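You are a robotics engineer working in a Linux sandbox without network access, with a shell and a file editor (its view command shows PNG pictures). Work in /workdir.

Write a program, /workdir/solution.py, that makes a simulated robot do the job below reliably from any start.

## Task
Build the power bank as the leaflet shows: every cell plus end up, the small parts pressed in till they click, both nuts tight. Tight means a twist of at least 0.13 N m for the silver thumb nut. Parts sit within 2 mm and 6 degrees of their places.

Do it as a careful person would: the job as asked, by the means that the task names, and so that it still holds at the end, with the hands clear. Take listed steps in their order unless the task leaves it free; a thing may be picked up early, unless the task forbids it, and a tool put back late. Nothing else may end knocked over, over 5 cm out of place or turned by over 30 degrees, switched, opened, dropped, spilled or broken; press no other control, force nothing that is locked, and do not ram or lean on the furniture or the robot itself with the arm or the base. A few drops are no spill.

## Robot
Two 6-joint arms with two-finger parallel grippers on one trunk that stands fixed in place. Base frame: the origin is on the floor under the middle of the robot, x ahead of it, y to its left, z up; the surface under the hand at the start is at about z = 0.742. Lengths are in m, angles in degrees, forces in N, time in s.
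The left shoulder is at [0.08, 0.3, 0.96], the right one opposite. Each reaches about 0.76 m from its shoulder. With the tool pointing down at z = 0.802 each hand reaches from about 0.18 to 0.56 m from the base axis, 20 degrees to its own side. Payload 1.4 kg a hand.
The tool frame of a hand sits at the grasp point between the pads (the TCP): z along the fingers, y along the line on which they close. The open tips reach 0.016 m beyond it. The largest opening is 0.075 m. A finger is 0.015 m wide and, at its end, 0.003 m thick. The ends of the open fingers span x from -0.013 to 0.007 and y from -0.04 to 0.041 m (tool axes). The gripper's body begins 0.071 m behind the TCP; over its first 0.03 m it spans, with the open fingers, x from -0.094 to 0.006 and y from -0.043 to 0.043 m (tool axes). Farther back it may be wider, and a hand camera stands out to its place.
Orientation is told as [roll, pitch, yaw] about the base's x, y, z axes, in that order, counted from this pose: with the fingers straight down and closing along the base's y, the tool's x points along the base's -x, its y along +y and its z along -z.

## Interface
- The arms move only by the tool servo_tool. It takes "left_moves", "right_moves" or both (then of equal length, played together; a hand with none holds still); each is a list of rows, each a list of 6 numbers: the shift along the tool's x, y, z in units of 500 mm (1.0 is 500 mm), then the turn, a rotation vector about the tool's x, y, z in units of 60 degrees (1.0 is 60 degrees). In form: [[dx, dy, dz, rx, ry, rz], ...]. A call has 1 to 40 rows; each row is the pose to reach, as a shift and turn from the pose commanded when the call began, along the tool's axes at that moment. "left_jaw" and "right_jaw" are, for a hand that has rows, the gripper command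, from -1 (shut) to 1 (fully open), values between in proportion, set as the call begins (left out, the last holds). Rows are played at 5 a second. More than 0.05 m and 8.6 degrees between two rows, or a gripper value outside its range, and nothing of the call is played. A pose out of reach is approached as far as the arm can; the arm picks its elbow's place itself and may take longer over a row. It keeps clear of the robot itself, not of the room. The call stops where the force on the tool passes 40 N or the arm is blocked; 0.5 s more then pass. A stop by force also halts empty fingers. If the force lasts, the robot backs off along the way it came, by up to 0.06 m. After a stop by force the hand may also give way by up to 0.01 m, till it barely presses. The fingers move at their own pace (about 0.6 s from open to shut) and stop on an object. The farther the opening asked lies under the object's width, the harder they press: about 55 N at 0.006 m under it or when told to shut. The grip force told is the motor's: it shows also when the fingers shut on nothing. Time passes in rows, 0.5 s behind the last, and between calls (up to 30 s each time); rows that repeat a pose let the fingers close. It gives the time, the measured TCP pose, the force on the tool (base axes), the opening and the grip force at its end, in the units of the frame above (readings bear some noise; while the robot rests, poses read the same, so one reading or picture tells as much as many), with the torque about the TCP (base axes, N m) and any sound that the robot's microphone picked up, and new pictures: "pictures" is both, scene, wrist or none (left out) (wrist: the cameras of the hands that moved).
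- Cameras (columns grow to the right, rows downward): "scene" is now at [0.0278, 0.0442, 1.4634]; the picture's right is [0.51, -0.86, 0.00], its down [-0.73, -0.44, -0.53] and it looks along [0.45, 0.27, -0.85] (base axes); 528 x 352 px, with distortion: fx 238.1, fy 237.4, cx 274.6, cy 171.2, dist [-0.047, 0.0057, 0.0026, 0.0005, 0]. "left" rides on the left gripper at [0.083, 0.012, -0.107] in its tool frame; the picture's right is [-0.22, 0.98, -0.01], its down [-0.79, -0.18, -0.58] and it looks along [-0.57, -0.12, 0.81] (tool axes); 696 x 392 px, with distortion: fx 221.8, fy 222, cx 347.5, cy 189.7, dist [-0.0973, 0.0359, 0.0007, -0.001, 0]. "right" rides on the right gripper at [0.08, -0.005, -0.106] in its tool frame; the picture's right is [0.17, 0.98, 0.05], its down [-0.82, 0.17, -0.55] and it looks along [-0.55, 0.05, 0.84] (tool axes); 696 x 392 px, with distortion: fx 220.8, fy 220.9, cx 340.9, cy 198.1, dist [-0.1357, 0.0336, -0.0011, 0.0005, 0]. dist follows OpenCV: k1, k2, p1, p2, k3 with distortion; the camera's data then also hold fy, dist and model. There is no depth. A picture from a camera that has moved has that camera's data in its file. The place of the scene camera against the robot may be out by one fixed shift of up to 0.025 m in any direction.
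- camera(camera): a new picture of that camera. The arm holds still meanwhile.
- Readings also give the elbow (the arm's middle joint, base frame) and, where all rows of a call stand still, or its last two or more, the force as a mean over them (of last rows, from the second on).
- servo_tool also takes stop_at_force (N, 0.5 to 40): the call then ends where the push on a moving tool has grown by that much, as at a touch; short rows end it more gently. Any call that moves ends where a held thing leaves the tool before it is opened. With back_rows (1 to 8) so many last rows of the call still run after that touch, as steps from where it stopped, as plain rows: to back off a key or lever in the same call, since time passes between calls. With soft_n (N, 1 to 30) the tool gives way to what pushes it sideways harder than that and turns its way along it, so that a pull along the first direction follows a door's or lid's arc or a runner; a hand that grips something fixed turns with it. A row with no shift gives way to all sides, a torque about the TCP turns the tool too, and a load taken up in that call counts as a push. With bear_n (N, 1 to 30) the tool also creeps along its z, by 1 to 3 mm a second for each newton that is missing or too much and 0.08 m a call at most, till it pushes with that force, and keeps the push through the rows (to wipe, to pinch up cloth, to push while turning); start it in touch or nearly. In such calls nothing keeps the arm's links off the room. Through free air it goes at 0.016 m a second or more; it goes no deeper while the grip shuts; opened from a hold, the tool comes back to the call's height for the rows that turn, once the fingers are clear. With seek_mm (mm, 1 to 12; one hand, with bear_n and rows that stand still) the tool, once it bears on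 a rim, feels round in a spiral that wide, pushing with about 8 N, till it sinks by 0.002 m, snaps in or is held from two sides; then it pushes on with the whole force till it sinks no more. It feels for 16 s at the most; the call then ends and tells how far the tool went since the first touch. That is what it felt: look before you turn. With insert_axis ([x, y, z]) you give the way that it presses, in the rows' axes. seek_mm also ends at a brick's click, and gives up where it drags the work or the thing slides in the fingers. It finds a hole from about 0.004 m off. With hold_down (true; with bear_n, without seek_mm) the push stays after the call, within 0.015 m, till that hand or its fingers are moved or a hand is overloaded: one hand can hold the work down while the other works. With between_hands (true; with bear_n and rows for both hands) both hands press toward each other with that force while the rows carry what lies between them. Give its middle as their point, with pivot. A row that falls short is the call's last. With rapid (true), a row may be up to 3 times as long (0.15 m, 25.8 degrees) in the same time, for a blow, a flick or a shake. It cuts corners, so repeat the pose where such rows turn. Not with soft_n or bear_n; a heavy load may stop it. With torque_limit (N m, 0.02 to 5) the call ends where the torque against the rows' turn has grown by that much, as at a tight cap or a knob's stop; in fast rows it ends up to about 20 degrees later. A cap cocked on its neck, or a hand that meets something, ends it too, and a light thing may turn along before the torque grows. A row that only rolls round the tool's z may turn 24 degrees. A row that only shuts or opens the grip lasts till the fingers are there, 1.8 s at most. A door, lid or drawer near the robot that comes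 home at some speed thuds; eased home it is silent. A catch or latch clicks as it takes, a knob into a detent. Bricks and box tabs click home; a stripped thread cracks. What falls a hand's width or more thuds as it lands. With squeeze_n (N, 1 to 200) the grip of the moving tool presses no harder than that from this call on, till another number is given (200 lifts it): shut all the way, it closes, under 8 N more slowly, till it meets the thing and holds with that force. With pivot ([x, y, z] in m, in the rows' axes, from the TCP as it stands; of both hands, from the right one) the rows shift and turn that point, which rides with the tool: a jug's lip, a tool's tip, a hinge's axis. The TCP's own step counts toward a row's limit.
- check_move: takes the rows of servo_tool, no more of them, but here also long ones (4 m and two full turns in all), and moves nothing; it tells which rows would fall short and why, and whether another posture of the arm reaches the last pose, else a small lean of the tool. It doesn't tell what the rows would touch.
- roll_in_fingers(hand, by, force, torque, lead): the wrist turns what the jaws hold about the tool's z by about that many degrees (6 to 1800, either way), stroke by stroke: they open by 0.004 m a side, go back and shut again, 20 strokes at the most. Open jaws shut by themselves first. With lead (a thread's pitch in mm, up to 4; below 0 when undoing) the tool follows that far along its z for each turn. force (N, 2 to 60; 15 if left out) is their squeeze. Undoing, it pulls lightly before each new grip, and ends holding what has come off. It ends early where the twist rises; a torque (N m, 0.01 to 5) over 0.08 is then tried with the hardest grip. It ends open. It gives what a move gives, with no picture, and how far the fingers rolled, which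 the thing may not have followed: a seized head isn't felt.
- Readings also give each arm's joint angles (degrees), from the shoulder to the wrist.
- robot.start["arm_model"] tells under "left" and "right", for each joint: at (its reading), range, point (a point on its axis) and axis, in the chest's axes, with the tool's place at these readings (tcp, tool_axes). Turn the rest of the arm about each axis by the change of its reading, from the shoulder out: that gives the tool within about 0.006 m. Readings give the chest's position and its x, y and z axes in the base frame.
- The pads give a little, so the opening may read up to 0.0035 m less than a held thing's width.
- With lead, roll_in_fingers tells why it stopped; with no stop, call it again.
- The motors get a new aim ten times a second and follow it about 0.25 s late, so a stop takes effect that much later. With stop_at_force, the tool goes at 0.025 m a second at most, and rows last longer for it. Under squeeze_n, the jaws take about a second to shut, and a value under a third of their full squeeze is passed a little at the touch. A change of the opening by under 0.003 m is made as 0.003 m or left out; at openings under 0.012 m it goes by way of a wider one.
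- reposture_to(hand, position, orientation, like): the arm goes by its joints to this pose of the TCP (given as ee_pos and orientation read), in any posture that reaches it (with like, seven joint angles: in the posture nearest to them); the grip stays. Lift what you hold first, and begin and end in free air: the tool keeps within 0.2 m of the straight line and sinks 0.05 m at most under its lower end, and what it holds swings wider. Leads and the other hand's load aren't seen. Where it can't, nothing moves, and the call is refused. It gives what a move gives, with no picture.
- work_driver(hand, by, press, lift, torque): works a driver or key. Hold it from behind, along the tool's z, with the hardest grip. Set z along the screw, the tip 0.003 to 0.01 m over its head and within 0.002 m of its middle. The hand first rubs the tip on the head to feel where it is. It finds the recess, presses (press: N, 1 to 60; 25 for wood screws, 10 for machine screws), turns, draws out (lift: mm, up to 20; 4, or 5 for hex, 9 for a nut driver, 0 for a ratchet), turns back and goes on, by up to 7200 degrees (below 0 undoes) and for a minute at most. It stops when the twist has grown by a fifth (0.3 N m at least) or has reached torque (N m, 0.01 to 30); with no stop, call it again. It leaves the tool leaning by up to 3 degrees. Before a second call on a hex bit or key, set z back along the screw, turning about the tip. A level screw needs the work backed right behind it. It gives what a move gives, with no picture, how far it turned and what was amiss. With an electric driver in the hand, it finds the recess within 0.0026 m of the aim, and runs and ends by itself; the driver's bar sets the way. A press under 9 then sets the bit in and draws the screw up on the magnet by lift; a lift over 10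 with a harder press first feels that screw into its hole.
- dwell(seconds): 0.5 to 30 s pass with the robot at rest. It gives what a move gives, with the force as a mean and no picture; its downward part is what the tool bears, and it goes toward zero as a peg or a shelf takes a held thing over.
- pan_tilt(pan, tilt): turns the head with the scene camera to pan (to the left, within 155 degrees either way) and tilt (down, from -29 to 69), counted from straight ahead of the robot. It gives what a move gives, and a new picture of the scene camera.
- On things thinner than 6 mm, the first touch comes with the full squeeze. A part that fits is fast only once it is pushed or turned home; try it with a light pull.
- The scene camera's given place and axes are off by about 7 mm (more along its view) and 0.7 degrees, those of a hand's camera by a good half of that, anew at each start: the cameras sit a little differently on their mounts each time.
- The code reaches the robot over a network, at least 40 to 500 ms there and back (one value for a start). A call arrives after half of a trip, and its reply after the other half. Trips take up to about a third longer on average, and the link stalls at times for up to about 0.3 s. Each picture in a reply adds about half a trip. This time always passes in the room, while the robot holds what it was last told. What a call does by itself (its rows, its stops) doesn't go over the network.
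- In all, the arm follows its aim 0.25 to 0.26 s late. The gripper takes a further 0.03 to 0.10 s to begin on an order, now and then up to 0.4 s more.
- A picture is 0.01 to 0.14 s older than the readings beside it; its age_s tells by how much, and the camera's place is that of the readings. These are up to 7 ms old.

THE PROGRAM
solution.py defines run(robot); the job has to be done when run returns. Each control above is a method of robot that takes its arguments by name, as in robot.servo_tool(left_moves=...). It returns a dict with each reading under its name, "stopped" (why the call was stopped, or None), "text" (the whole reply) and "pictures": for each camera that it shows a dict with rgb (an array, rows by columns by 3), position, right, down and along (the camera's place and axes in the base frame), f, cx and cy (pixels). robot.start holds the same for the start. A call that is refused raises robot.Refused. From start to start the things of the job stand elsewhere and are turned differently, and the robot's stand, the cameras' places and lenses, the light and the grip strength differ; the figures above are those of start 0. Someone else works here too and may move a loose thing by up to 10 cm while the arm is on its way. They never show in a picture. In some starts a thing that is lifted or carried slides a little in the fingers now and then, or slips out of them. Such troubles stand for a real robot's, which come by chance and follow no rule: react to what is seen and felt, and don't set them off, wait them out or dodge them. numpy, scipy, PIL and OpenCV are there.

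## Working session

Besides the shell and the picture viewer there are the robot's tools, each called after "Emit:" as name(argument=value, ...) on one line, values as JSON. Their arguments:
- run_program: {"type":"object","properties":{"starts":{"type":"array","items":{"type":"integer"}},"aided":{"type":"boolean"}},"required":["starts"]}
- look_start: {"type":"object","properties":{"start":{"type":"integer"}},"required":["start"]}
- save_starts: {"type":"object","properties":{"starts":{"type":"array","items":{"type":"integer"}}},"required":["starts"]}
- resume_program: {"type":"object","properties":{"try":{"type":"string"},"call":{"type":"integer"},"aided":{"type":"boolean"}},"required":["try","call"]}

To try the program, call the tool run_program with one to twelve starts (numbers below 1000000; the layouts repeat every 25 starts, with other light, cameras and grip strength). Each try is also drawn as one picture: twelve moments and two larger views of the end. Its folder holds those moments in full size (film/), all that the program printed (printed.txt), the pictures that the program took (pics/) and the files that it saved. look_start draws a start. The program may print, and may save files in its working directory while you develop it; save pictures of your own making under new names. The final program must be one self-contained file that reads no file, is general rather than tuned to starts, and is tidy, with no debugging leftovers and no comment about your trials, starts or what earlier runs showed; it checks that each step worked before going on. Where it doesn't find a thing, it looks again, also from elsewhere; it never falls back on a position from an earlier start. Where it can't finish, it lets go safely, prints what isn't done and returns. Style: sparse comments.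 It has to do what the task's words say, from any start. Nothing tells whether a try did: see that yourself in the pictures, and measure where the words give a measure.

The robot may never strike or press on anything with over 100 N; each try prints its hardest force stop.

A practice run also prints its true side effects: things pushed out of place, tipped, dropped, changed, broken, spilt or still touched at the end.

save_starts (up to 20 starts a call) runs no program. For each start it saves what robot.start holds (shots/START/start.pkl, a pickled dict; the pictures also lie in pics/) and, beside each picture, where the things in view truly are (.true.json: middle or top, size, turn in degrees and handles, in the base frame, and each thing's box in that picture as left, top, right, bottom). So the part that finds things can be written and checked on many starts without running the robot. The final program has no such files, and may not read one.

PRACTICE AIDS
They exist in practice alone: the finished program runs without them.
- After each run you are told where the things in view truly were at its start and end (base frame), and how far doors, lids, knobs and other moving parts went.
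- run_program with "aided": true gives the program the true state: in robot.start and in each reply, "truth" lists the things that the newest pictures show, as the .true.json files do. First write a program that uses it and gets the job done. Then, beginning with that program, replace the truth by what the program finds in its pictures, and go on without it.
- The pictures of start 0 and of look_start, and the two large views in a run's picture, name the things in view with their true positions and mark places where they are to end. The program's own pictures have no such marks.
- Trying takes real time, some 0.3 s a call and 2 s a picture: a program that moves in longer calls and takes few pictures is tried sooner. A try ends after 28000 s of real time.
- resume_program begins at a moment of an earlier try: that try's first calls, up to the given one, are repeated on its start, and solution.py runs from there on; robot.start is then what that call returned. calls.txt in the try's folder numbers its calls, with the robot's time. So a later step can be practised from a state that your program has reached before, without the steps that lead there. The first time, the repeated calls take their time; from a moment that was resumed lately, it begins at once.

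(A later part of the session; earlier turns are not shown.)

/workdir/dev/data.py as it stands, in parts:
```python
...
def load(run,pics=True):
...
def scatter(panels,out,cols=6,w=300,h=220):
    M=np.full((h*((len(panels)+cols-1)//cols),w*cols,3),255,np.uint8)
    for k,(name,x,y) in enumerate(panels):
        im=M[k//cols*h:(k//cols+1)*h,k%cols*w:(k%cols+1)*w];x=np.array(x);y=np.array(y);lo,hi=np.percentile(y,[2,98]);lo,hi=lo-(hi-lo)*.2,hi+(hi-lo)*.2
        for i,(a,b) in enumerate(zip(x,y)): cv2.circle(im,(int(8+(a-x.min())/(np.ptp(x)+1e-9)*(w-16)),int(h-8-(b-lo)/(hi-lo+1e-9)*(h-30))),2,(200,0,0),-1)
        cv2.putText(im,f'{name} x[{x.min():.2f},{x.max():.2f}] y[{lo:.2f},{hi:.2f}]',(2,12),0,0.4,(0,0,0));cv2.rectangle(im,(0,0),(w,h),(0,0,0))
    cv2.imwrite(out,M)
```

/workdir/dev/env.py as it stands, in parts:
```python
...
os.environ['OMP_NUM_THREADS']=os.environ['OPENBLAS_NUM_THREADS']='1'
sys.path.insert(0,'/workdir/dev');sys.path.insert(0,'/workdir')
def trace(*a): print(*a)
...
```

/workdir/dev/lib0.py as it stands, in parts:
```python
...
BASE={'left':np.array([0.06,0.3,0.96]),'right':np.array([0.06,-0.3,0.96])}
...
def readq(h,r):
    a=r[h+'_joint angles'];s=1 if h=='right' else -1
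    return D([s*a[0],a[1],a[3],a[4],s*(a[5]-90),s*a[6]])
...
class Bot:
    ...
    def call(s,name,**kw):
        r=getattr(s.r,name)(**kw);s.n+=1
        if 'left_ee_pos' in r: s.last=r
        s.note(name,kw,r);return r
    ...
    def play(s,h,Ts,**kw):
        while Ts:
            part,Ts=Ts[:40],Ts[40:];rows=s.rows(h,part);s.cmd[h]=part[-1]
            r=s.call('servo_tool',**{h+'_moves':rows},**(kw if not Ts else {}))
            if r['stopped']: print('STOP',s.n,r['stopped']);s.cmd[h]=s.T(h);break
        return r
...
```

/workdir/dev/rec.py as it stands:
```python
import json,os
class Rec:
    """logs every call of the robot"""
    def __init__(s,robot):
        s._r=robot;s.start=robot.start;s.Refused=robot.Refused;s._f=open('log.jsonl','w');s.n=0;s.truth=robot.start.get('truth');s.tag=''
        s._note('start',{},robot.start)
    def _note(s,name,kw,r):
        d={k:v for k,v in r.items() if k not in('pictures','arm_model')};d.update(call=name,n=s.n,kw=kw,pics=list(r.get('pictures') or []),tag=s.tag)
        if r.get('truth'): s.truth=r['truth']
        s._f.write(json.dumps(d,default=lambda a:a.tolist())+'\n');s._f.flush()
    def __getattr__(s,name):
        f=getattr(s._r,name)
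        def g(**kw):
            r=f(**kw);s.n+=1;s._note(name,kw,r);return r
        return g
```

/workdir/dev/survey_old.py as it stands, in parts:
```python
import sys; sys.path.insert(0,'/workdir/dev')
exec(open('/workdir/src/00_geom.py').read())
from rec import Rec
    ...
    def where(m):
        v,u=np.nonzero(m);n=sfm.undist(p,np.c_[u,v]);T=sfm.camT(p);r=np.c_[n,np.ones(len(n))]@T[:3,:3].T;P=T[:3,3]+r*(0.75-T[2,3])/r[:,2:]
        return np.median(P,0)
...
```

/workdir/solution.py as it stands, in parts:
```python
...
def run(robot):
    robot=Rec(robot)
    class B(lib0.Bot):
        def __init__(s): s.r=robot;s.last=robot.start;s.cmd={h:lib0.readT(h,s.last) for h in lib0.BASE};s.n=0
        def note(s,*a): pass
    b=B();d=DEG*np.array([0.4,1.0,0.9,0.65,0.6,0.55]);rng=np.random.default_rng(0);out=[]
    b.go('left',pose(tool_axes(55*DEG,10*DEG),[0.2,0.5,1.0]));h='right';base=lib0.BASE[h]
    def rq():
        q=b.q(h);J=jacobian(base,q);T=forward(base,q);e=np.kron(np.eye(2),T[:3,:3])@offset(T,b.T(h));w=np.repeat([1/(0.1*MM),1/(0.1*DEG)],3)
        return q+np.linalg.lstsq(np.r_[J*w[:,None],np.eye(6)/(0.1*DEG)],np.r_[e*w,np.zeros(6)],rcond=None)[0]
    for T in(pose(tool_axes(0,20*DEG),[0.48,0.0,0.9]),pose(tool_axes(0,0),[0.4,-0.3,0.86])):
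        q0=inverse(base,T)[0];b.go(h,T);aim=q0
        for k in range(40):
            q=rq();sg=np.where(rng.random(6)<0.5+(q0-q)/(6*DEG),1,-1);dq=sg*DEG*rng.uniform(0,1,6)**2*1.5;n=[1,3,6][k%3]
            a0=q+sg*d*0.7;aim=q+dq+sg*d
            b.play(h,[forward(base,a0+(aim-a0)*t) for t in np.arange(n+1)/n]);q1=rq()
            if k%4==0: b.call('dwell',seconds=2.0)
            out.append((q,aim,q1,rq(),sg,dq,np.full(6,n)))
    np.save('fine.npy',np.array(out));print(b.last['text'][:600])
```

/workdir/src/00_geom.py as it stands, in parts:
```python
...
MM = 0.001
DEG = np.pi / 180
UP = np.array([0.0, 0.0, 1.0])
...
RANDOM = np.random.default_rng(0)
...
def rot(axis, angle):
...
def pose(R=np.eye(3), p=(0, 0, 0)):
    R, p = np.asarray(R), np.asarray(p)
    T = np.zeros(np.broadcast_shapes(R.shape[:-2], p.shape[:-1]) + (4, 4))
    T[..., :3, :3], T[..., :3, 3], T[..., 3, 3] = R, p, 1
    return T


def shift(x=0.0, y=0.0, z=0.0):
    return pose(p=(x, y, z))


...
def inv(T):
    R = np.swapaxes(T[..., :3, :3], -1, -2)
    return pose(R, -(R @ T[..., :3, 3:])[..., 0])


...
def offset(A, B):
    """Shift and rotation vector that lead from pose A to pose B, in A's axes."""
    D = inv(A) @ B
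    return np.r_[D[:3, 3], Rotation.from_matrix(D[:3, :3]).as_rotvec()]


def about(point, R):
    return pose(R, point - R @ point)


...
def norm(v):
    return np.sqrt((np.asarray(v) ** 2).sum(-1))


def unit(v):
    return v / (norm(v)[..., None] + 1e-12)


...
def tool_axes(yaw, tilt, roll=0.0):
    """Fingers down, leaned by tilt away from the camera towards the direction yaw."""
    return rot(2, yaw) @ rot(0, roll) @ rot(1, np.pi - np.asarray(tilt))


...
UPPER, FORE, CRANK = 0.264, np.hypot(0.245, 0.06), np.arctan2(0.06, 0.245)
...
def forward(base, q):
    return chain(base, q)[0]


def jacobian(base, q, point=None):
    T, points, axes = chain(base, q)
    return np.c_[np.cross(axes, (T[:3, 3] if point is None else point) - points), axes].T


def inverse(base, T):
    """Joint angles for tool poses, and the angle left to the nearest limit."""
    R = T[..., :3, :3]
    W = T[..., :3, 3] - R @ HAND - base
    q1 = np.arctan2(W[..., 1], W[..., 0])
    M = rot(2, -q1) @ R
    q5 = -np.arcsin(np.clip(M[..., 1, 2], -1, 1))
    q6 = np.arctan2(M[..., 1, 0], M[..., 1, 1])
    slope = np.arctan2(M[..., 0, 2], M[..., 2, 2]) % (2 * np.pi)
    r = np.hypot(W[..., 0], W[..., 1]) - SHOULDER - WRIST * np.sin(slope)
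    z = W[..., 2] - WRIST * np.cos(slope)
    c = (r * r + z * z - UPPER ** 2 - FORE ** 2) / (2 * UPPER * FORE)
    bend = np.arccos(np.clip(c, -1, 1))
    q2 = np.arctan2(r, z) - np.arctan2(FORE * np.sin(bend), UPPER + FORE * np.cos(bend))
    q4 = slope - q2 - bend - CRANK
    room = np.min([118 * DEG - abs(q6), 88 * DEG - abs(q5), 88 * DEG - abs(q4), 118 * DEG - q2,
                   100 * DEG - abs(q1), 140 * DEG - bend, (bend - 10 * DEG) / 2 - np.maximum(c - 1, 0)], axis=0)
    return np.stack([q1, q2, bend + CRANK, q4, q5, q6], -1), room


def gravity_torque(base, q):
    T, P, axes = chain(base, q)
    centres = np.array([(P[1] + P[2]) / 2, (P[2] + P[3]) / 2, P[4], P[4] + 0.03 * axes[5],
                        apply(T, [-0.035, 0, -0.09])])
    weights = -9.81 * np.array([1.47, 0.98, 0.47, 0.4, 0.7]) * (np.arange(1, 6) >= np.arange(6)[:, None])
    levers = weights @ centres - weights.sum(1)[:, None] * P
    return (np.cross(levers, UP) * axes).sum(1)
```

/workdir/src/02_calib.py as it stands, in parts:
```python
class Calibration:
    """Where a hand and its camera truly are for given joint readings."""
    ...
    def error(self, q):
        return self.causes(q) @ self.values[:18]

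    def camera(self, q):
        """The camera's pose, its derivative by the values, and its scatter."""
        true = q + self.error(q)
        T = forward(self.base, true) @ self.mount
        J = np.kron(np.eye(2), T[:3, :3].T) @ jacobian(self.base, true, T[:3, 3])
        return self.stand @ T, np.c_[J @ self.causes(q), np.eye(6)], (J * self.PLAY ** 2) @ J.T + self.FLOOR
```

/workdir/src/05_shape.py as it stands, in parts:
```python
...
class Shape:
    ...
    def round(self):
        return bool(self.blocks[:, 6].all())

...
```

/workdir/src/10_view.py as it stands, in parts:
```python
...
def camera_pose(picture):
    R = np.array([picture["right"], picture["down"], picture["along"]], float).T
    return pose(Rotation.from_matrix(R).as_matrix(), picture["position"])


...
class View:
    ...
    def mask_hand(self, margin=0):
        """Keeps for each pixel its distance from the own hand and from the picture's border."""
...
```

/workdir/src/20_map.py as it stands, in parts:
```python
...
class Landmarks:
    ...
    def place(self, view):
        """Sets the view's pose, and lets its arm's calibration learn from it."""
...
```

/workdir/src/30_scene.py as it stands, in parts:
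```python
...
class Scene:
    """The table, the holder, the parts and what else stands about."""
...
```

View /workdir/v/a.png

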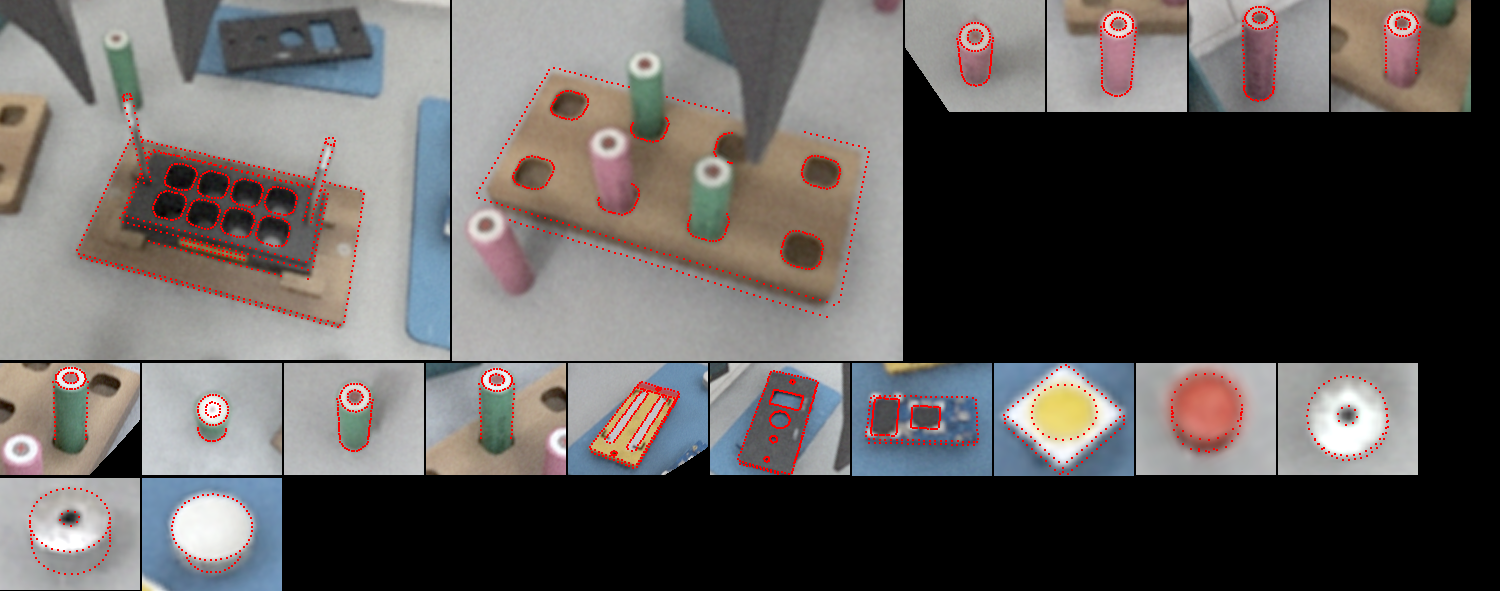

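```bash
cd /workdir && python - <<'EOF'
s=open('solution.py').read()
s=s[:s.index('    for T in(pose')]+'''    T=pose(tool_axes(0,25*DEG),[0.45,-0.04,0.87]);q0=inverse(base,T)[0];b.go(h,T,right_jaw=-1);bias=np.zeros(6);d[2]*=-1
    def dither(q,m,a=2,n=12): b.play(h,[forward(base,q+bias+k*d*m) for k in np.linspace(a,0,n)*(-1)**np.arange(n)])
    for k in range(3): dither(q0,1);bias+=(q0-rq())/(k+1)
    for k in range(70):
        q=rq();A=np.where(rng.random(6)<0.5+(q0-q)/(2*DEG),1,-1)*rng.uniform(0.6,2.2,6)*abs(d)
        b.play(h,[forward(base,q+bias+t*A) for t in(0,0,1,0)]);out.append((A,rq()-q))
    np.save('pulse.npy',np.array(out));out=[]
    for k in range(48):
        q=rq();m=[np.ones(6),np.array([0,0,0,1,1,1])][k%2];g=q+m*(rng.normal(0,0.3*DEG,6)+0.3*(q0-q));a,n=[(2,12),(1.6,20),(2,24)][k//2%3]
        dither(g,m,a,n);out.append((g-q,rq()-g))
    np.save('dither.npy',np.array(out));out=[]
    dither(q0,1);q=rq()
    for k in range(14):
        b.play(h,[forward(base,q+bias+np.eye(6)[1]*DEG*0.2*(k+t)) for t in(.5,1)]);out.append(rq()-q)
    np.save('j2.npy',np.array(out));out=[]
    z0=min(t['foot_top_z'][0] for t in robot.truth)
    for dz in list(range(40,-60,-8))+list(range(-56,40,16)):
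        T=pose(tool_axes(0,15*DEG),[0.38,-0.08,z0+0.016+dz*MM]);r=b.go(h,T,hold=3);out.append((inverse(base,T)[0]-bias,rq(),np.r_[r['right_mean force'],r['right_ft_torque']]))
        if r['stopped']: print(r['text'][-400:]);break
    np.save('press.npy',np.array(out))
'''
open('solution.py','w').write(s)
EOF
```

```text
(no output)
```

Emit:
run_program(starts=[2], aided=true)

```text
start 2: the program ran to its end; ended at 374 s after 157 calls; force stops 0; side effects: none; picture: runs/012_start2/film.png
truly, at the start (base frame, m): pink round cell middle [0.579, 0.262, 0.77], turned -67.0 degrees; pink round cell middle [0.526, 0.172, 0.77], turned 69.0 degrees; pink round cell middle [0.396, 0.24, 0.765], turned -170.0 degrees; pink round cell middle [0.605, 0.307, 0.77], turned -25.0 degrees; green round cell middle [0.481, 0.198, 0.77], turned -76.0 degrees; green round cell middle [0.507, 0.243, 0.77], turned -180.0 degrees; green round cell middle [0.493, 0.307, 0.765], turned 133.0 degrees; green round cell middle [0.553, 0.217, 0.77], turned 55.0 degrees; teal case sleeve middle [0.671, 0.271, 0.768], turned 60.0 degrees; yellow contact plate middle [0.569, -0.159, 0.746], turned 90.0 degrees; black top plate middle [0.648, 0.093, 0.746], turned 121.0 degrees; blue charge board middle [0.494, -0.126, 0.746], turned -107.0 degrees; white port block middle [0.506, -0.289, 0.742], turned -125.0 degrees; square lamp chip middle [0.486, -0.254, 0.746], turned 101.0 degrees; silver thumb nut middle [0.555, 0.13, 0.738], turned -19.0 degrees; silver thumb nut middle [0.466, -0.203, 0.742], turned 91.0 degrees
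truly, at the end (base frame, m): pink round cell middle [0.579, 0.262, 0.77], turned -67.0 degrees; pink round cell middle [0.526, 0.172, 0.77], turned 69.0 degrees; pink round cell middle [0.396, 0.24, 0.765], turned -170.0 degrees; pink round cell middle [0.605, 0.307, 0.77], turned -25.0 degrees; green round cell middle [0.481, 0.198, 0.77], turned -76.0 degrees; green round cell middle [0.507, 0.243, 0.77], turned -180.0 degrees; green round cell middle [0.493, 0.307, 0.765], turned 133.0 degrees; green round cell middle [0.553, 0.217, 0.77], turned 55.0 degrees; teal case sleeve middle [0.671, 0.271, 0.768], turned 60.0 degrees; yellow contact plate middle [0.569, -0.159, 0.746], turned 90.0 degrees; black top plate middle [0.648, 0.093, 0.746], turned 121.0 degrees; blue charge board middle [0.494, -0.126, 0.746], turned -107.0 degrees; white port block middle [0.506, -0.289, 0.742], turned -125.0 degrees; square lamp chip middle [0.486, -0.254, 0.746], turned 101.0 degrees; silver thumb nut middle [0.555, 0.13, 0.738], turned -19.0 degrees; silver thumb nut middle [0.466, -0.203, 0.742], turned 91.0 degrees
```

```bash
cd /workdir && cat > dev/t3.py <<'EOF'
from env import *
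r='runs/012_start2/'
A=np.load(r+'pulse.npy')/DEG
scatter([(f'J{j+1}',A[:,0,j],A[:,1,j]) for j in range(6)],'v/a.png',6,250,200)
A=np.load(r+'dither.npy')/DEG
np.set_printoptions(precision=3)
for k in range(6): print(k,A[k::6,1].mean(0),A[k::6,1].std(0))
np.set_printoptions(precision=2)
print((np.load(r+'j2.npy')/DEG).T)
base=lib0.BASE['right']
for a,q,f in np.load(r+'press.npy'): print((a-q)/DEG,forward(base,q)[:3,3].round(4)*1000,f[:3],jacobian(base,q).T@f)
EOF
rm v/a.png; python dev/t3.py
```

```text
0 [ 0.017  0.025 -0.15   0.199 -0.068 -0.069] [0.044 0.071 0.104 0.191 0.053 0.101]
1 [ 0.013  0.009 -0.041  0.2   -0.086 -0.108] [0.043 0.036 0.06  0.108 0.063 0.128]
2 [-0.018 -0.057 -0.166  0.199 -0.095 -0.131] [0.047 0.129 0.109 0.158 0.062 0.109]
3 [-0.003  0.007 -0.136  0.215 -0.106 -0.053] [0.047 0.032 0.102 0.086 0.088 0.082]
4 [-0.025 -0.009 -0.163  0.229 -0.119 -0.121] [0.036 0.075 0.156 0.171 0.108 0.085]
5 [ 0.033 -0.012 -0.13   0.211 -0.105 -0.066] [0.048 0.022 0.099 0.102 0.059 0.112]
[[ 0.01  0.02 -0.    0.04 -0.04 -0.1   0.   -0.02  0.16 -0.02 -0.   -0.02 -0.    0.  ]
 [ 0.08  0.07  0.08  0.08  0.2   0.15  0.49  0.51  0.79  0.9   1.2   1.3   1.47  1.7 ]
 [-0.12 -0.13 -0.12 -0.12 -0.23 -0.16 -0.16 -0.16 -0.18 -0.19 -0.22 -0.22 -0.18 -0.11]
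 [ 0.42  0.43  0.42  0.42  0.46  0.4   0.44  0.25  0.31  0.29  0.44  0.46  0.4   0.31]
 [-0.02 -0.01 -0.01 -0.01 -0.03 -0.01  0.02  0.02  0.07  0.04  0.01  0.02  0.03  0.07]
 [ 0.01  0.06  0.05  0.07  0.03  0.05  0.05  0.07  0.05 -0.03 -0.02 -0.01  0.01  0.05]]
[-0.18 -0.6   0.51 -0.4  -0.51  0.48] [379.2 -81.7 782.6] [ 3.14  2.89 -1.56] [ 0.26 -0.16 -1.31 -1.   -0.07  0.1 ]
[-0.18  0.43  0.54 -0.49 -0.48  0.4 ] [381.6 -79.8 781.3] [0.81 1.18 0.63] [ 0.24 -0.42 -0.61 -0.28 -0.08  0.  ]
[-0.2   0.98  0.44 -0.37 -0.49  0.38] [382.9 -78.8 776.5] [0.39 0.76 1.19] [ 0.18 -0.54 -0.52 -0.17 -0.05  0.  ]
[-0.21  0.94  0.7  -0.72 -0.47  0.37] [383.1 -78.5 769.1] [0.18 0.36 1.5 ] [ 0.1  -0.58 -0.42 -0.07  0.01 -0.02]
[-0.22  1.03  0.67 -0.77 -0.46  0.37] [383.1 -78.4 761.5] [0.27 0.7  1.56] [ 0.19 -0.68 -0.56 -0.16 -0.03 -0.  ]
[-0.25  1.19  0.33 -0.62 -0.53  0.3 ] [382.1 -79.  753.3] [ 0.2  -0.03  1.35] [-0.02 -0.49 -0.3  -0.02  0.05 -0.04]
[-0.23  1.25  0.46 -0.93 -0.5   0.31] [382.2 -79.  746.1] [-1.06 -0.83  5.94] [-0.   -1.85 -0.58  0.28 -0.05 -0.06]
[-0.25  2.46  0.6  -2.28 -0.5   0.29] [382.1 -78.9 745.9] [-2.86 -1.48  8.17] [ 0.14 -2.38 -0.35  0.59 -0.05 -0.04]
[-0.25  3.68  0.69 -3.61 -0.5   0.29] [382.1 -78.9 745.7] [-4.33 -2.22 12.52] [ 0.19 -3.64 -0.55  0.92 -0.05 -0.05]
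[-0.25  4.95  0.75 -4.91 -0.5   0.3 ] [382.3 -78.8 745.7] [-6.16 -4.23 17.85] [-0.07 -5.02 -0.48  1.5   0.04 -0.12]
[-0.25  6.23  0.69 -6.14 -0.5   0.29] [382.2 -78.8 745.4] [-7.41 -4.54 23.98] [ 0.08 -7.08 -1.27  1.63 -0.01 -0.1 ]
[-0.27  7.45  0.79 -7.6  -0.51  0.28] [382.2 -78.7 745.2] [-9.71 -6.04 29.45] [ 0.08 -8.49 -1.19  2.24 -0.05 -0.14]
[-0.32  7.98  1.2  -9.48 -0.51  0.27] [380.4 -79.5 741.5] [-10.71  -6.95  33.38] [ 0.01 -9.56 -1.25  2.63  0.   -0.2 ]
[-0.33  7.97  1.2  -9.48 -0.51  0.32] [380.4 -79.5 741.5] [-10.36  -6.24  32.99] [ 0.15 -9.55 -1.45  2.48 -0.06 -0.15]
[-0.31  5.95  1.34 -7.05 -0.48  0.37] [381.8 -78.6 745.6] [-4.47 -2.47 24.97] [ 0.17 -8.05 -2.78  0.95 -0.03 -0.12]
[-0.26  3.54  1.12 -4.23 -0.48  0.36] [382.  -78.9 746.1] [-1.16 -0.12 14.24] [ 0.19 -4.94 -2.32  0.13 -0.03 -0.01]
[-0.23  1.15  0.74 -1.28 -0.43  0.39] [382.2 -78.8 746.3] [1.37 1.25 4.81] [ 0.13 -2.1  -1.66 -0.46 -0.04  0.01]
[-0.23 -0.75  0.28  0.11 -0.42  0.41] [378.5 -81.4 748.9] [ 1.76  1.79 -1.81] [ 0.2   0.11 -0.7  -0.61 -0.08  0.08]
[-0.21 -0.82 -0.25  0.34 -0.42  0.39] [376.3 -83.  762.6] [ 0.32  0.26 -1.97] [ 0.05  0.59  0.19 -0.13  0.05 -0.03]
```

View /workdir/v/a.png

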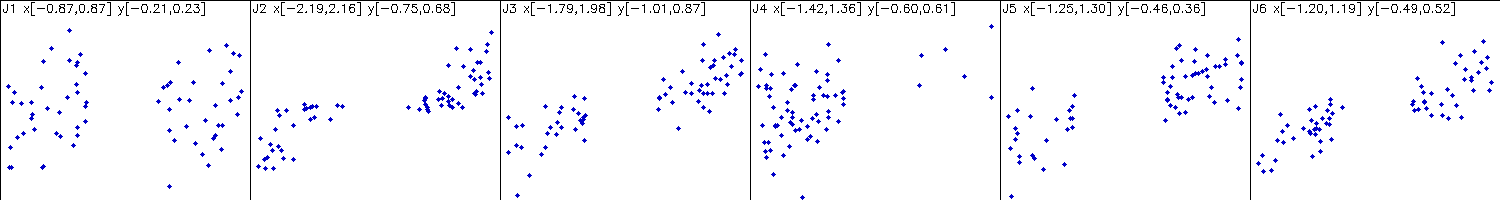

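```bash
cd /workdir && cat > dev/t3.py <<'EOF'
from env import *
L=load('runs/012_start2',False);base=lib0.BASE['right']
for d in L[124:139]: q=lib0.readq('right',d);print(d['time'],q/DEG,np.array(d['right_ee_pos'])/MM,d['right_orientation'],(forward(base,q)[:3,3]-d['right_ee_pos'])/MM,d['right_force'],d['chest position'])
print(np.std([d['left_ee_pos'] for d in L[20:]],0)/MM,np.std([d['left_joint angles'] for d in L[20:]],0))
print(L[130]['text'][-330:])
EOF
python dev/t3.py
```

```text
331.2 [35.8 35.8 82.9 40.7 14.3 33.2] [450.9 -40.2 871.1] [0.0, -25.0, -0.1] [-0.54 -0.12 -0.64] [1.2, 0.2, 0.3] [-0.0, 0.0001, 0.9599]
332.3 [35.8 35.8 82.7 41.1 14.3 33.2] [449.8 -40.8 870.7] [-0.2, -24.7, 0.0] [0.07 0.12 0.44] [-2.9, -2.6, -0.7] [-0.0, 0.0001, 0.9599]
333.3 [35.8 35.8 82.7 41.1 14.3 33.3] [449.8 -40.7 870.8] [-0.2, -24.7, 0.0] [0.07 0.1  0.34] [-1.1, -1.1, 0.3] [-0.0, 0.0001, 0.9599]
334.3 [35.8 35.8 82.7 41.1 14.3 33.3] [449.9 -40.9 870.7] [-0.2, -24.7, 0.0] [-0.03  0.3   0.44] [-3.5, -1.3, 0.0] [-0.0, 0.0001, 0.9599]
335.4 [35.8 35.8 82.7 41.1 14.3 33.3] [449.7 -40.6 870.7] [-0.2, -24.7, 0.0] [ 0.17 -0.    0.44] [-1.2, -1.0, 0.3] [-0.0, 0.0001, 0.9599]
336.4 [35.8 36.  82.6 41.1 14.3 33.3] [450.2 -41.  870.3] [-0.2, -24.6, 0.0] [-0.16  0.53 -0.22] [-4.1, -3.0, -0.3] [-0.0, 0.0001, 0.9599]
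337.4 [35.7 35.9 82.7 41.1 14.3 33.3] [450.5 -41.4 870.4] [-0.2, -24.7, -0.1] [-0.31  0.03 -0.05] [-3.3, -2.0, 0.7] [-0.0, 0.0001, 0.9599]
338.5 [35.8 36.3 82.7 41.1 14.3 33.3] [449.5 -41.2 867.7] [-0.5, -24.4, 0.1] [-0.27  0.14 -0.47] [-1.6, -2.1, 0.2] [-0.0, 0.0001, 0.9599]
339.5 [35.8 36.3 82.7 40.9 14.3 33.3] [450.2 -40.9 867.7] [-0.4, -24.5, 0.0] [-0.3   0.32 -0.3 ] [1.1, 1.6, 2.2] [-0.0, 0.0001, 0.9599]
340.6 [35.9 36.6 82.7 41.  14.4 33.3] [449.  -40.2 865.6] [-0.6, -24.3, 0.3] [-0.12 -0.47 -0.6 ] [-3.0, -1.4, -0.3] [-0.0, 0.0001, 0.9599]
341.6 [35.8 36.7 82.7 41.  14.4 33.2] [449.7 -41.4 864.8] [-0.6, -24.2, 0.2] [-0.51 -0.13 -0.58] [0.2, 0.3, 1.3] [-0.0, 0.0001, 0.9599]
342.6 [35.8 37.  82.6 41.1 14.3 33.2] [448.8 -41.8 862.5] [-0.9, -23.9, 0.3] [-0.08  0.29 -0.22] [-2.5, -1.8, 0.4] [-0.0, 0.0001, 0.9599]
343.7 [35.8 37.1 82.6 41.1 14.3 33.2] [448.7 -42.1 861.7] [-1.0, -23.8, 0.3] [-0.12  0.49 -0.2 ] [-1.2, -0.6, 0.8] [-0.0, 0.0001, 0.9599]
344.7 [35.8 37.3 82.6 41.  14.3 33.2] [448.4 -42.1 860.2] [-1.1, -23.7, 0.3] [ 0.24  0.53 -0.18] [-0.6, 0.0, -0.8] [-0.0, 0.0001, 0.9599]
345.8 [35.8 37.4 82.7 41.  14.4 33.3] [448.1 -42.4 858.1] [-1.2, -23.5, 0.4] [0.12 0.25 0.67] [-2.8, -1.0, -0.3] [-0.0, 0.0001, 0.9599]
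[0.05 0.05 0.05] [0.01 0.   0.   0.   0.   0.   0.  ]
_gap: 0.0
right_gripper_force: 41.5
right_joint angles: [35.7, 35.9, 0.0, 82.7, 41.1, 104.3, 33.3]
right_elbow: [0.202, -0.1979, 1.174]
right joints allow a turn about the tool's z of: [80.0, -150.0]
chest position: [-0.0, 0.0001, 0.9599]
chest axes: [[1.0, 0.0, 0.0], [0.0, 1.0, 0.0], [0.0, 0.0, 1.0]]
head pan, tilt: [6.2, 58.6]
```

```bash
cd /workdir && python - <<'EOF'
s=open('solution.py').read()
s=s[:s.index('    for k in range(70)')]+'''    def P(): return b.T(h)[:3,3]
    Z=rot(2,q0[0])
    for mode in range(6):
        dither(q0,1,2,12);p0=P();o=[]
        for k in range(10):
            if mode==0: b.call('dwell',seconds=0.5)
            if mode==1: b.play(h,[b.cmd[h]])
            if mode==2: b.play(h,[b.cmd[h]]*6)
            if mode>=3:
                b.play(h,[forward(base,q0+bias+np.eye(6)[1]*DEG*(0.2 if mode<5 else 0.01)*(k+t)) for t in(.5,1)]+[forward(base,q0+bias+np.eye(6)[1]*DEG*0.2*(k+1))]*8*(mode==3))
                if mode==4: b.call('dwell',seconds=2)
            o.append((P()-p0)@Z/MM)
        print(mode);print(np.array(o).T.round(1))
'''
open('solution.py','w').write(s)
EOF
```

```text
(no output)
```

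Emit:
run_program(starts=[2], aided=true)

```text
start 2: the program ran to its end; ended at 146 s after 81 calls; force stops 0; side effects: none; picture: runs/013_start2/film.png
truly, at the start (base frame, m): pink round cell middle [0.579, 0.262, 0.77], turned -67.0 degrees; pink round cell middle [0.526, 0.172, 0.77], turned 69.0 degrees; pink round cell middle [0.396, 0.24, 0.765], turned -170.0 degrees; pink round cell middle [0.605, 0.307, 0.77], turned -25.0 degrees; green round cell middle [0.481, 0.198, 0.77], turned -76.0 degrees; green round cell middle [0.507, 0.243, 0.77], turned -180.0 degrees; green round cell middle [0.493, 0.307, 0.765], turned 133.0 degrees; green round cell middle [0.553, 0.217, 0.77], turned 55.0 degrees; teal case sleeve middle [0.671, 0.271, 0.768], turned 60.0 degrees; yellow contact plate middle [0.569, -0.159, 0.746], turned 90.0 degrees; black top plate middle [0.648, 0.093, 0.746], turned 121.0 degrees; blue charge board middle [0.494, -0.126, 0.746], turned -107.0 degrees; white port block middle [0.506, -0.289, 0.742], turned -125.0 degrees; square lamp chip middle [0.486, -0.254, 0.746], turned 101.0 degrees; silver thumb nut middle [0.555, 0.13, 0.738], turned -19.0 degrees; silver thumb nut middle [0.466, -0.203, 0.742], turned 91.0 degrees
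truly, at the end (base frame, m): pink round cell middle [0.579, 0.262, 0.77], turned -67.0 degrees; pink round cell middle [0.526, 0.172, 0.77], turned 69.0 degrees; pink round cell middle [0.396, 0.24, 0.765], turned -170.0 degrees; pink round cell middle [0.605, 0.307, 0.77], turned -25.0 degrees; green round cell middle [0.481, 0.198, 0.77], turned -76.0 degrees; green round cell middle [0.507, 0.243, 0.77], turned -180.0 degrees; green round cell middle [0.493, 0.307, 0.765], turned 133.0 degrees; green round cell middle [0.553, 0.217, 0.77], turned 55.0 degrees; teal case sleeve middle [0.671, 0.271, 0.768], turned 60.0 degrees; yellow contact plate middle [0.569, -0.159, 0.746], turned 90.0 degrees; black top plate middle [0.648, 0.093, 0.746], turned 121.0 degrees; blue charge board middle [0.494, -0.126, 0.746], turned -107.0 degrees; white port block middle [0.506, -0.289, 0.742], turned -125.0 degrees; square lamp chip middle [0.486, -0.254, 0.746], turned 101.0 degrees; silver thumb nut middle [0.555, 0.13, 0.738], turned -19.0 degrees; silver thumb nut middle [0.466, -0.203, 0.742], turned 91.0 degrees
0
[[ 0.   0.   0.   0.   0.   0.   0.   0.   0.   0. ]
 [-0.3 -0.3 -0.3 -0.3 -0.3 -0.3 -0.3 -0.3 -0.3 -0.3]
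 [-0.2 -0.2 -0.2 -0.2 -0.2 -0.2 -0.2 -0.2 -0.2 -0.2]]
1
[[0. 0. 0. 0. 0. 0. 0. 0. 0. 0.]
 [0. 0. 0. 0. 0. 0. 0. 0. 0. 0.]
 [0. 0. 0. 0. 0. 0. 0. 0. 0. 0.]]
2
[[0. 0. 0. 0. 0. 0. 0. 0. 0. 0.]
 [0. 0. 0. 0. 0. 0. 0. 0. 0. 0.]
 [0. 0. 0. 0. 0. 0. 0. 0. 0. 0.]]
3
[[ 0.  -0.2 -0.2  0.   0.3  0.3 -0.4 -0.2 -0.4 -0.7]
 [-0.1 -0.5 -0.4 -0.5 -0.1  0.3 -0.3 -0.7 -0.3 -0.3]
 [ 0.  -0.1 -0.2 -0.2 -0.9 -0.9 -3.5 -4.4 -4.9 -6.6]]
4
[[ 0.   0.1  0.1  0.3  0.3  0.3  0.2 -1.3 -1.2 -1.4]
 [-0.3 -0.4 -0.6 -0.3  0.1  0.1 -0.  -0.6 -0.3 -0.2]
 [-0.1 -0.1 -0.2 -0.3 -0.5 -0.5 -2.3 -5.3 -5.3 -7.3]]
5
[[ 0.   0.  -0.  -0.  -0.  -0.   0.  -0.  -0.  -0. ]
 [ 0.   0.  -0.6 -0.6 -0.4 -0.4 -0.1 -0.4 -0.4 -0.4]
 [ 0.   0.   0.   0.   0.   0.  -0.2  0.1  0.   0. ]]
```

```bash
cd /workdir && python - <<'EOF'
s=open('/workdir/src/00_geom.py').read()
s=s.replace('''    """Joint angles for tool poses, and the angle left to the nearest limit."""''','''    """Joint angles for tool poses; out of reach, the elbow is straight."""''')
a=s.index('    q4 = slope');b=s.index('def gravity_torque')
s=s[:a]+'''    return np.stack([q1, q2, bend + CRANK, slope - q2 - bend - CRANK, q5, q6], -1)


def joint_room(q):
    low, high = DEG * np.array([[-100, -60, 22, -88, -88, -118], [100, 118, 154, 88, 88, 118]])
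    return (np.minimum(q - low, high - q) * [1, 1, 0.5, 1, 1, 1]).min(-1)


'''+s[b:]
open('/workdir/src/00_geom.py','w').write(s)
EOF
cat > src/40_arm.py <<'EOF'


# ---------------------------------------------------------------- moving an arm

SHOULDER_ONLY, WRIST_ONLY = np.eye(6)[1], np.arange(6) > 2


class Arm:
    """An arm driven joint by joint. Its angles are true ones, unless they are called readings."""

    STICTION = DEG * np.array([0.4, 1.0, -0.9, 0.65, 0.6, 0.55])
    DRAG = DEG * np.array([0.25, 0.9, 0.5, 0.5, 0.45, 0.38])
    STIFFNESS = np.array([75, 70, 70, 15, 10, 10])

    def __init__(self, robot, side):
        self.robot, self.side, self.outward = robot, side, 1 if side == "left" else -1
        self.base = np.array([0.06, 0.3 * self.outward, 0.96])
        self.read(robot.start)
        self.command, self.aim = self.read_pose, self.reading
        self.calibration = Calibration(self.base, inv(self.read_pose) @ camera_pose(robot.start["pictures"][side]))
        self.bias, self.residual = DEG * np.array([0, -0.25, 0, 0, 0, 0]), np.eye(4)
        self.held, self.grip, self.heard = None, None, ""

    def read(self, reply):
        angles, s = DEG * np.array(reply[self.side + "_joint angles"]), -self.outward
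        self.reading = (angles[[0, 1, 3, 4, 5, 6]] - [0, 0, 0, 0, np.pi / 2, 0]) * [s, 1, 1, 1, s, s]
        R = Rotation.from_euler("xyz", reply[self.side + "_orientation"], degrees=True).as_matrix()
        self.read_pose = pose(R * [-1, 1, -1], reply[self.side + "_ee_pos"])
        self.gap = reply[self.side + "_finger_gap"]
        self.force, self.torque = np.array(reply[self.side + "_force"]), np.array(reply[self.side + "_ft_torque"])

    @property
    def q(self):
        return self.reading + self.calibration.error(self.reading)

    @property
    def tool(self):
        return self.tool_at(self.q)

    def tool_at(self, q):
        return self.calibration.stand @ forward(self.base, q) @ self.residual

    def joints(self, T):
        return inverse(self.base, inv(self.calibration.stand) @ T @ inv(self.residual))

    def room(self, q):
        return np.minimum(joint_room(q), joint_room(q - self.calibration.values[:6]))

    def aim_for(self, q):
        return q - self.calibration.error(q - self.calibration.values[:6]) + self.bias

    def displaced(self, q, step):
        """The joints after a shift of the tool, which leans where it would be out of reach otherwise."""
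        goal = shift(*step) @ self.tool_at(q)
        level = np.cross(unit(goal[:3, 3] - self.base), UP)
        for lean, inward in sorted(itertools.product(range(0, 45, 3), range(0, 60, 5)), key=lambda a: a[0] + a[1]):
            T = shift(*np.cross(level, UP) * inward * MM) @ about(goal[:3, 3], cv2.Rodrigues(level * lean * DEG)[0]) @ goal
            if self.room(self.joints(T)) >= min(self.room(q), 2 * DEG):
                return self.joints(T)
        return q - SHOULDER_ONLY * step[2] / norm(goal[:2, 3] - self.base[:2])

    def play(self, aims, gap=None, **options):
        """Sends the motors through the given aims; returns why that was cut short, if it was."""
        steps = [(self.aim, self.command)]
        for aim in aims:
            start, move = steps[-1][0], offset(steps[-1][1], forward(self.base, aim))
            count = int(max(norm(move[:3]) / 0.028, norm(move[3:]) / (6 * DEG), abs(aim - start).max() / (4 * DEG))) + 1
            steps += [(a, forward(self.base, a)) for a in np.linspace(start, aim, count + 1)[1:]]
        if gap is not None:
            options[self.side + "_jaw"] = float(np.clip(gap / 0.0375 - 1, -1, 1))
        for k in range(1, len(steps), 40):
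            rows = [(offset(self.command, T) / np.repeat([0.5, 60 * DEG], 3)).tolist() for _, T in steps[k:k + 40]]
            reply = self.robot.servo_tool(**{self.side + "_moves": rows}, **options)
            self.aim, self.command = steps[k:k + 40][-1]
            self.read(reply)
            self.heard += reply["text"].lower()
            if reply["stopped"]:
                trace("STOP", reply["stopped"])
                self.aim = self.reading + self.bias
                self.command = forward(self.base, self.aim)
                return reply["stopped"]
        return None

    def trail(self, path):
        """Aims that lead the joints along the path in spite of their friction."""
        path = np.array([self.q, *path])
        leads = self.DRAG * np.tanh((path[1:] - path[np.maximum(np.arange(len(path) - 1) - 4, 0)]) / (0.3 * DEG))
        return [self.aim_for(q) + lead for q, lead in zip(path[1:], leads)]

    def shiver(self, aim, joints=1.0, size=2.2, count=14):
        """A fading shiver, which leaves sticky joints at their aim."""
        return [aim + k * self.STICTION * joints for k in np.linspace(size, 0.6, count) * (-1) ** np.arange(count)] + [aim]

    def picture(self):
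        picture = self.robot.camera(camera=self.side)["pictures"][self.side]
        return View(picture, self.calibration, self.reading, self.gap)
EOF
cat > solution.py <<'EOF'
import sys; sys.path.insert(0,'/workdir/dev')
from env import *
import env
from rec import Rec
env.trace=lambda *a:0
SURVEY=[(55,.30,5,0,.93),(45,.46,30,-20,.96),(22,.50,25,-60,.91),(10,.42,-10,-95,.91),(20,.33,0,0,.98),(0,.36,10,50,.90),(-8,.46,15,85,.91),(-20,.45,25,35,.96),(0,.52,40,10,.91),(8,.40,25,-10,.90)]
def run(robot):
    robot=Rec(robot);arms=[Arm(robot,s) for s in('left','right')];V=[]
    def park(a): a.play([a.aim_for(a.joints(pose(tool_axes(a.outward*55*DEG,10*DEG),[0.2,a.outward*0.5,1.0])))])
    for a in arms: park(a)
    centre=np.array([0.52,0.03,0])
    for a in arms:
        s=a.outward;bear=np.arctan2(*(centre-a.base)[1::-1])
        for out,r,tilt,yaw,z in SURVEY:
            b=s*min(s*bear+out*DEG,40*DEG);q=a.joints(pose(tool_axes(b+s*yaw*DEG,tilt*DEG),[a.base[0]+r*np.cos(b),a.base[1]+r*np.sin(b),z]))
            if a.room(q)<3*DEG: print('room',out,a.room(q))
            a.play([a.aim_for(q)]*3,gap=0);V.append(a.picture())
        park(a)
    sc=Scene(V);a=arms[1];T=pose(tool_axes(0,25*DEG),[0.45,-0.04,0.86]);q0=a.joints(T);aim=a.aim_for(q0);a.play([aim-SHOULDER_ONLY*0.2,aim]+a.shiver(aim));Z=rot(2,q0[0])
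    for size,count,m in((2.2,14,1.),(3,30,1.),(2.2,14,WRIST_ONLY),(3,30,WRIST_ONLY),(0,0,0)):
        o=[]
        for k in range(10):
            if count: d=RANDOM.normal(0,.2*DEG,6)*m;a.play(a.shiver(aim+d,m,size,count)+[aim+d]*2)
            else: d=0;a.play([aim+SHOULDER_ONLY*DEG*(0.8+0.3*(k+t)) for t in(0,.3,.6,1,1,1)])
            v=a.picture();v.mask_hand(2);sc.landmarks.place(v);o.append(np.r_[(a.joints(v.tool)-q0-d)/DEG,(v.tool-a.tool_at(q0+d))[:3,3]@Z/MM,v.support])
        o=np.array(o);print(size,count,o.mean(0),'\n',o.std(0))
    print(o.T[[0,1,7]],np.sqrt(np.diag(v.cov))/np.repeat([MM,DEG],3))
EOF
```

```text
(no output)
```

Emit:
run_program(starts=[2], aided=true)

```text
start 2: the program ran to its end; ended at 396 s after 156 calls; force stops 0; side effects: none; picture: runs/014_start2/film.png
truly, at the start (base frame, m): pink round cell middle [0.579, 0.262, 0.77], turned -67.0 degrees; pink round cell middle [0.526, 0.172, 0.77], turned 69.0 degrees; pink round cell middle [0.396, 0.24, 0.765], turned -170.0 degrees; pink round cell middle [0.605, 0.307, 0.77], turned -25.0 degrees; green round cell middle [0.481, 0.198, 0.77], turned -76.0 degrees; green round cell middle [0.507, 0.243, 0.77], turned -180.0 degrees; green round cell middle [0.493, 0.307, 0.765], turned 133.0 degrees; green round cell middle [0.553, 0.217, 0.77], turned 55.0 degrees; teal case sleeve middle [0.671, 0.271, 0.768], turned 60.0 degrees; yellow contact plate middle [0.569, -0.159, 0.746], turned 90.0 degrees; black top plate middle [0.648, 0.093, 0.746], turned 121.0 degrees; blue charge board middle [0.494, -0.126, 0.746], turned -107.0 degrees; white port block middle [0.506, -0.289, 0.742], turned -125.0 degrees; square lamp chip middle [0.486,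 -0.254, 0.746], turned 101.0 degrees; silver thumb nut middle [0.555, 0.13, 0.738], turned -19.0 degrees; silver thumb nut middle [0.466, -0.203, 0.742], turned 91.0 degrees
truly, at the end (base frame, m): pink round cell middle [0.579, 0.262, 0.77], turned -67.0 degrees; pink round cell middle [0.526, 0.172, 0.77], turned 69.0 degrees; pink round cell middle [0.396, 0.24, 0.765], turned -170.0 degrees; pink round cell middle [0.605, 0.307, 0.77], turned -25.0 degrees; green round cell middle [0.481, 0.198, 0.77], turned -76.0 degrees; green round cell middle [0.507, 0.243, 0.77], turned -180.0 degrees; green round cell middle [0.493, 0.307, 0.765], turned 133.0 degrees; green round cell middle [0.553, 0.217, 0.77], turned 55.0 degrees; teal case sleeve middle [0.671, 0.271, 0.768], turned 60.0 degrees; yellow contact plate middle [0.569, -0.159, 0.746], turned 90.0 degrees; black top plate middle [0.648, 0.093, 0.746], turned 121.0 degrees; blue charge board middle [0.494, -0.126, 0.746], turned -107.0 degrees; white port block middle [0.506, -0.289, 0.742], turned -125.0 degrees; square lamp chip middle [0.486, -0.254, 0.746], turned 101.0 degrees; silver thumb nut middle [0.555, 0.13, 0.738], turned -19.0 degrees; silver thumb nut middle [0.466, -0.203, 0.742], turned 91.0 degrees
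2.2 14 [  0.02  -0.18   0.49  -0.4    0.06  -0.1   -0.71  -0.12  -0.72 339.07] 
 [0.04 0.08 0.13 0.14 0.08 0.11 0.69 0.35 0.59 5.46]
3 30 [  0.03  -0.16   0.46  -0.31  -0.09  -0.23  -0.97   0.33  -0.85 337.67] 
 [0.04 0.11 0.2  0.17 0.12 0.06 0.95 0.4  0.93 6.77]
2.2 14 [  0.2   -0.31   0.44  -0.29   0.01  -0.09  -0.61   1.61   0.39 337.79] 
 [0.01 0.01 0.07 0.17 0.09 0.07 0.88 0.32 0.37 7.67]
3 30 [  0.17  -0.31   0.53  -0.44  -0.02  -0.13  -0.54   1.38   0.05 337.02] 
 [0.01 0.01 0.12 0.15 0.1  0.08 0.52 0.3  0.51 5.93]
0 0 [  0.17   1.15   0.76  -0.49   0.24  -0.25  -4.16   0.38 -12.45 298.86] 
 [ 0.01  0.84  0.03  0.12  0.05  0.09  1.33  0.17  6.49 21.64]
[[ 0.15  0.16  0.17  0.17  0.17  0.18  0.17  0.18  0.17  0.17]
 [-0.1   0.07  0.38  0.65  0.91  1.43  1.79  1.88  2.21  2.32]
 [ 0.08  0.08  0.33  0.3   0.5   0.58  0.51  0.52  0.45  0.44]] [0.11 0.1  0.07 0.02 0.02 0.01]
```

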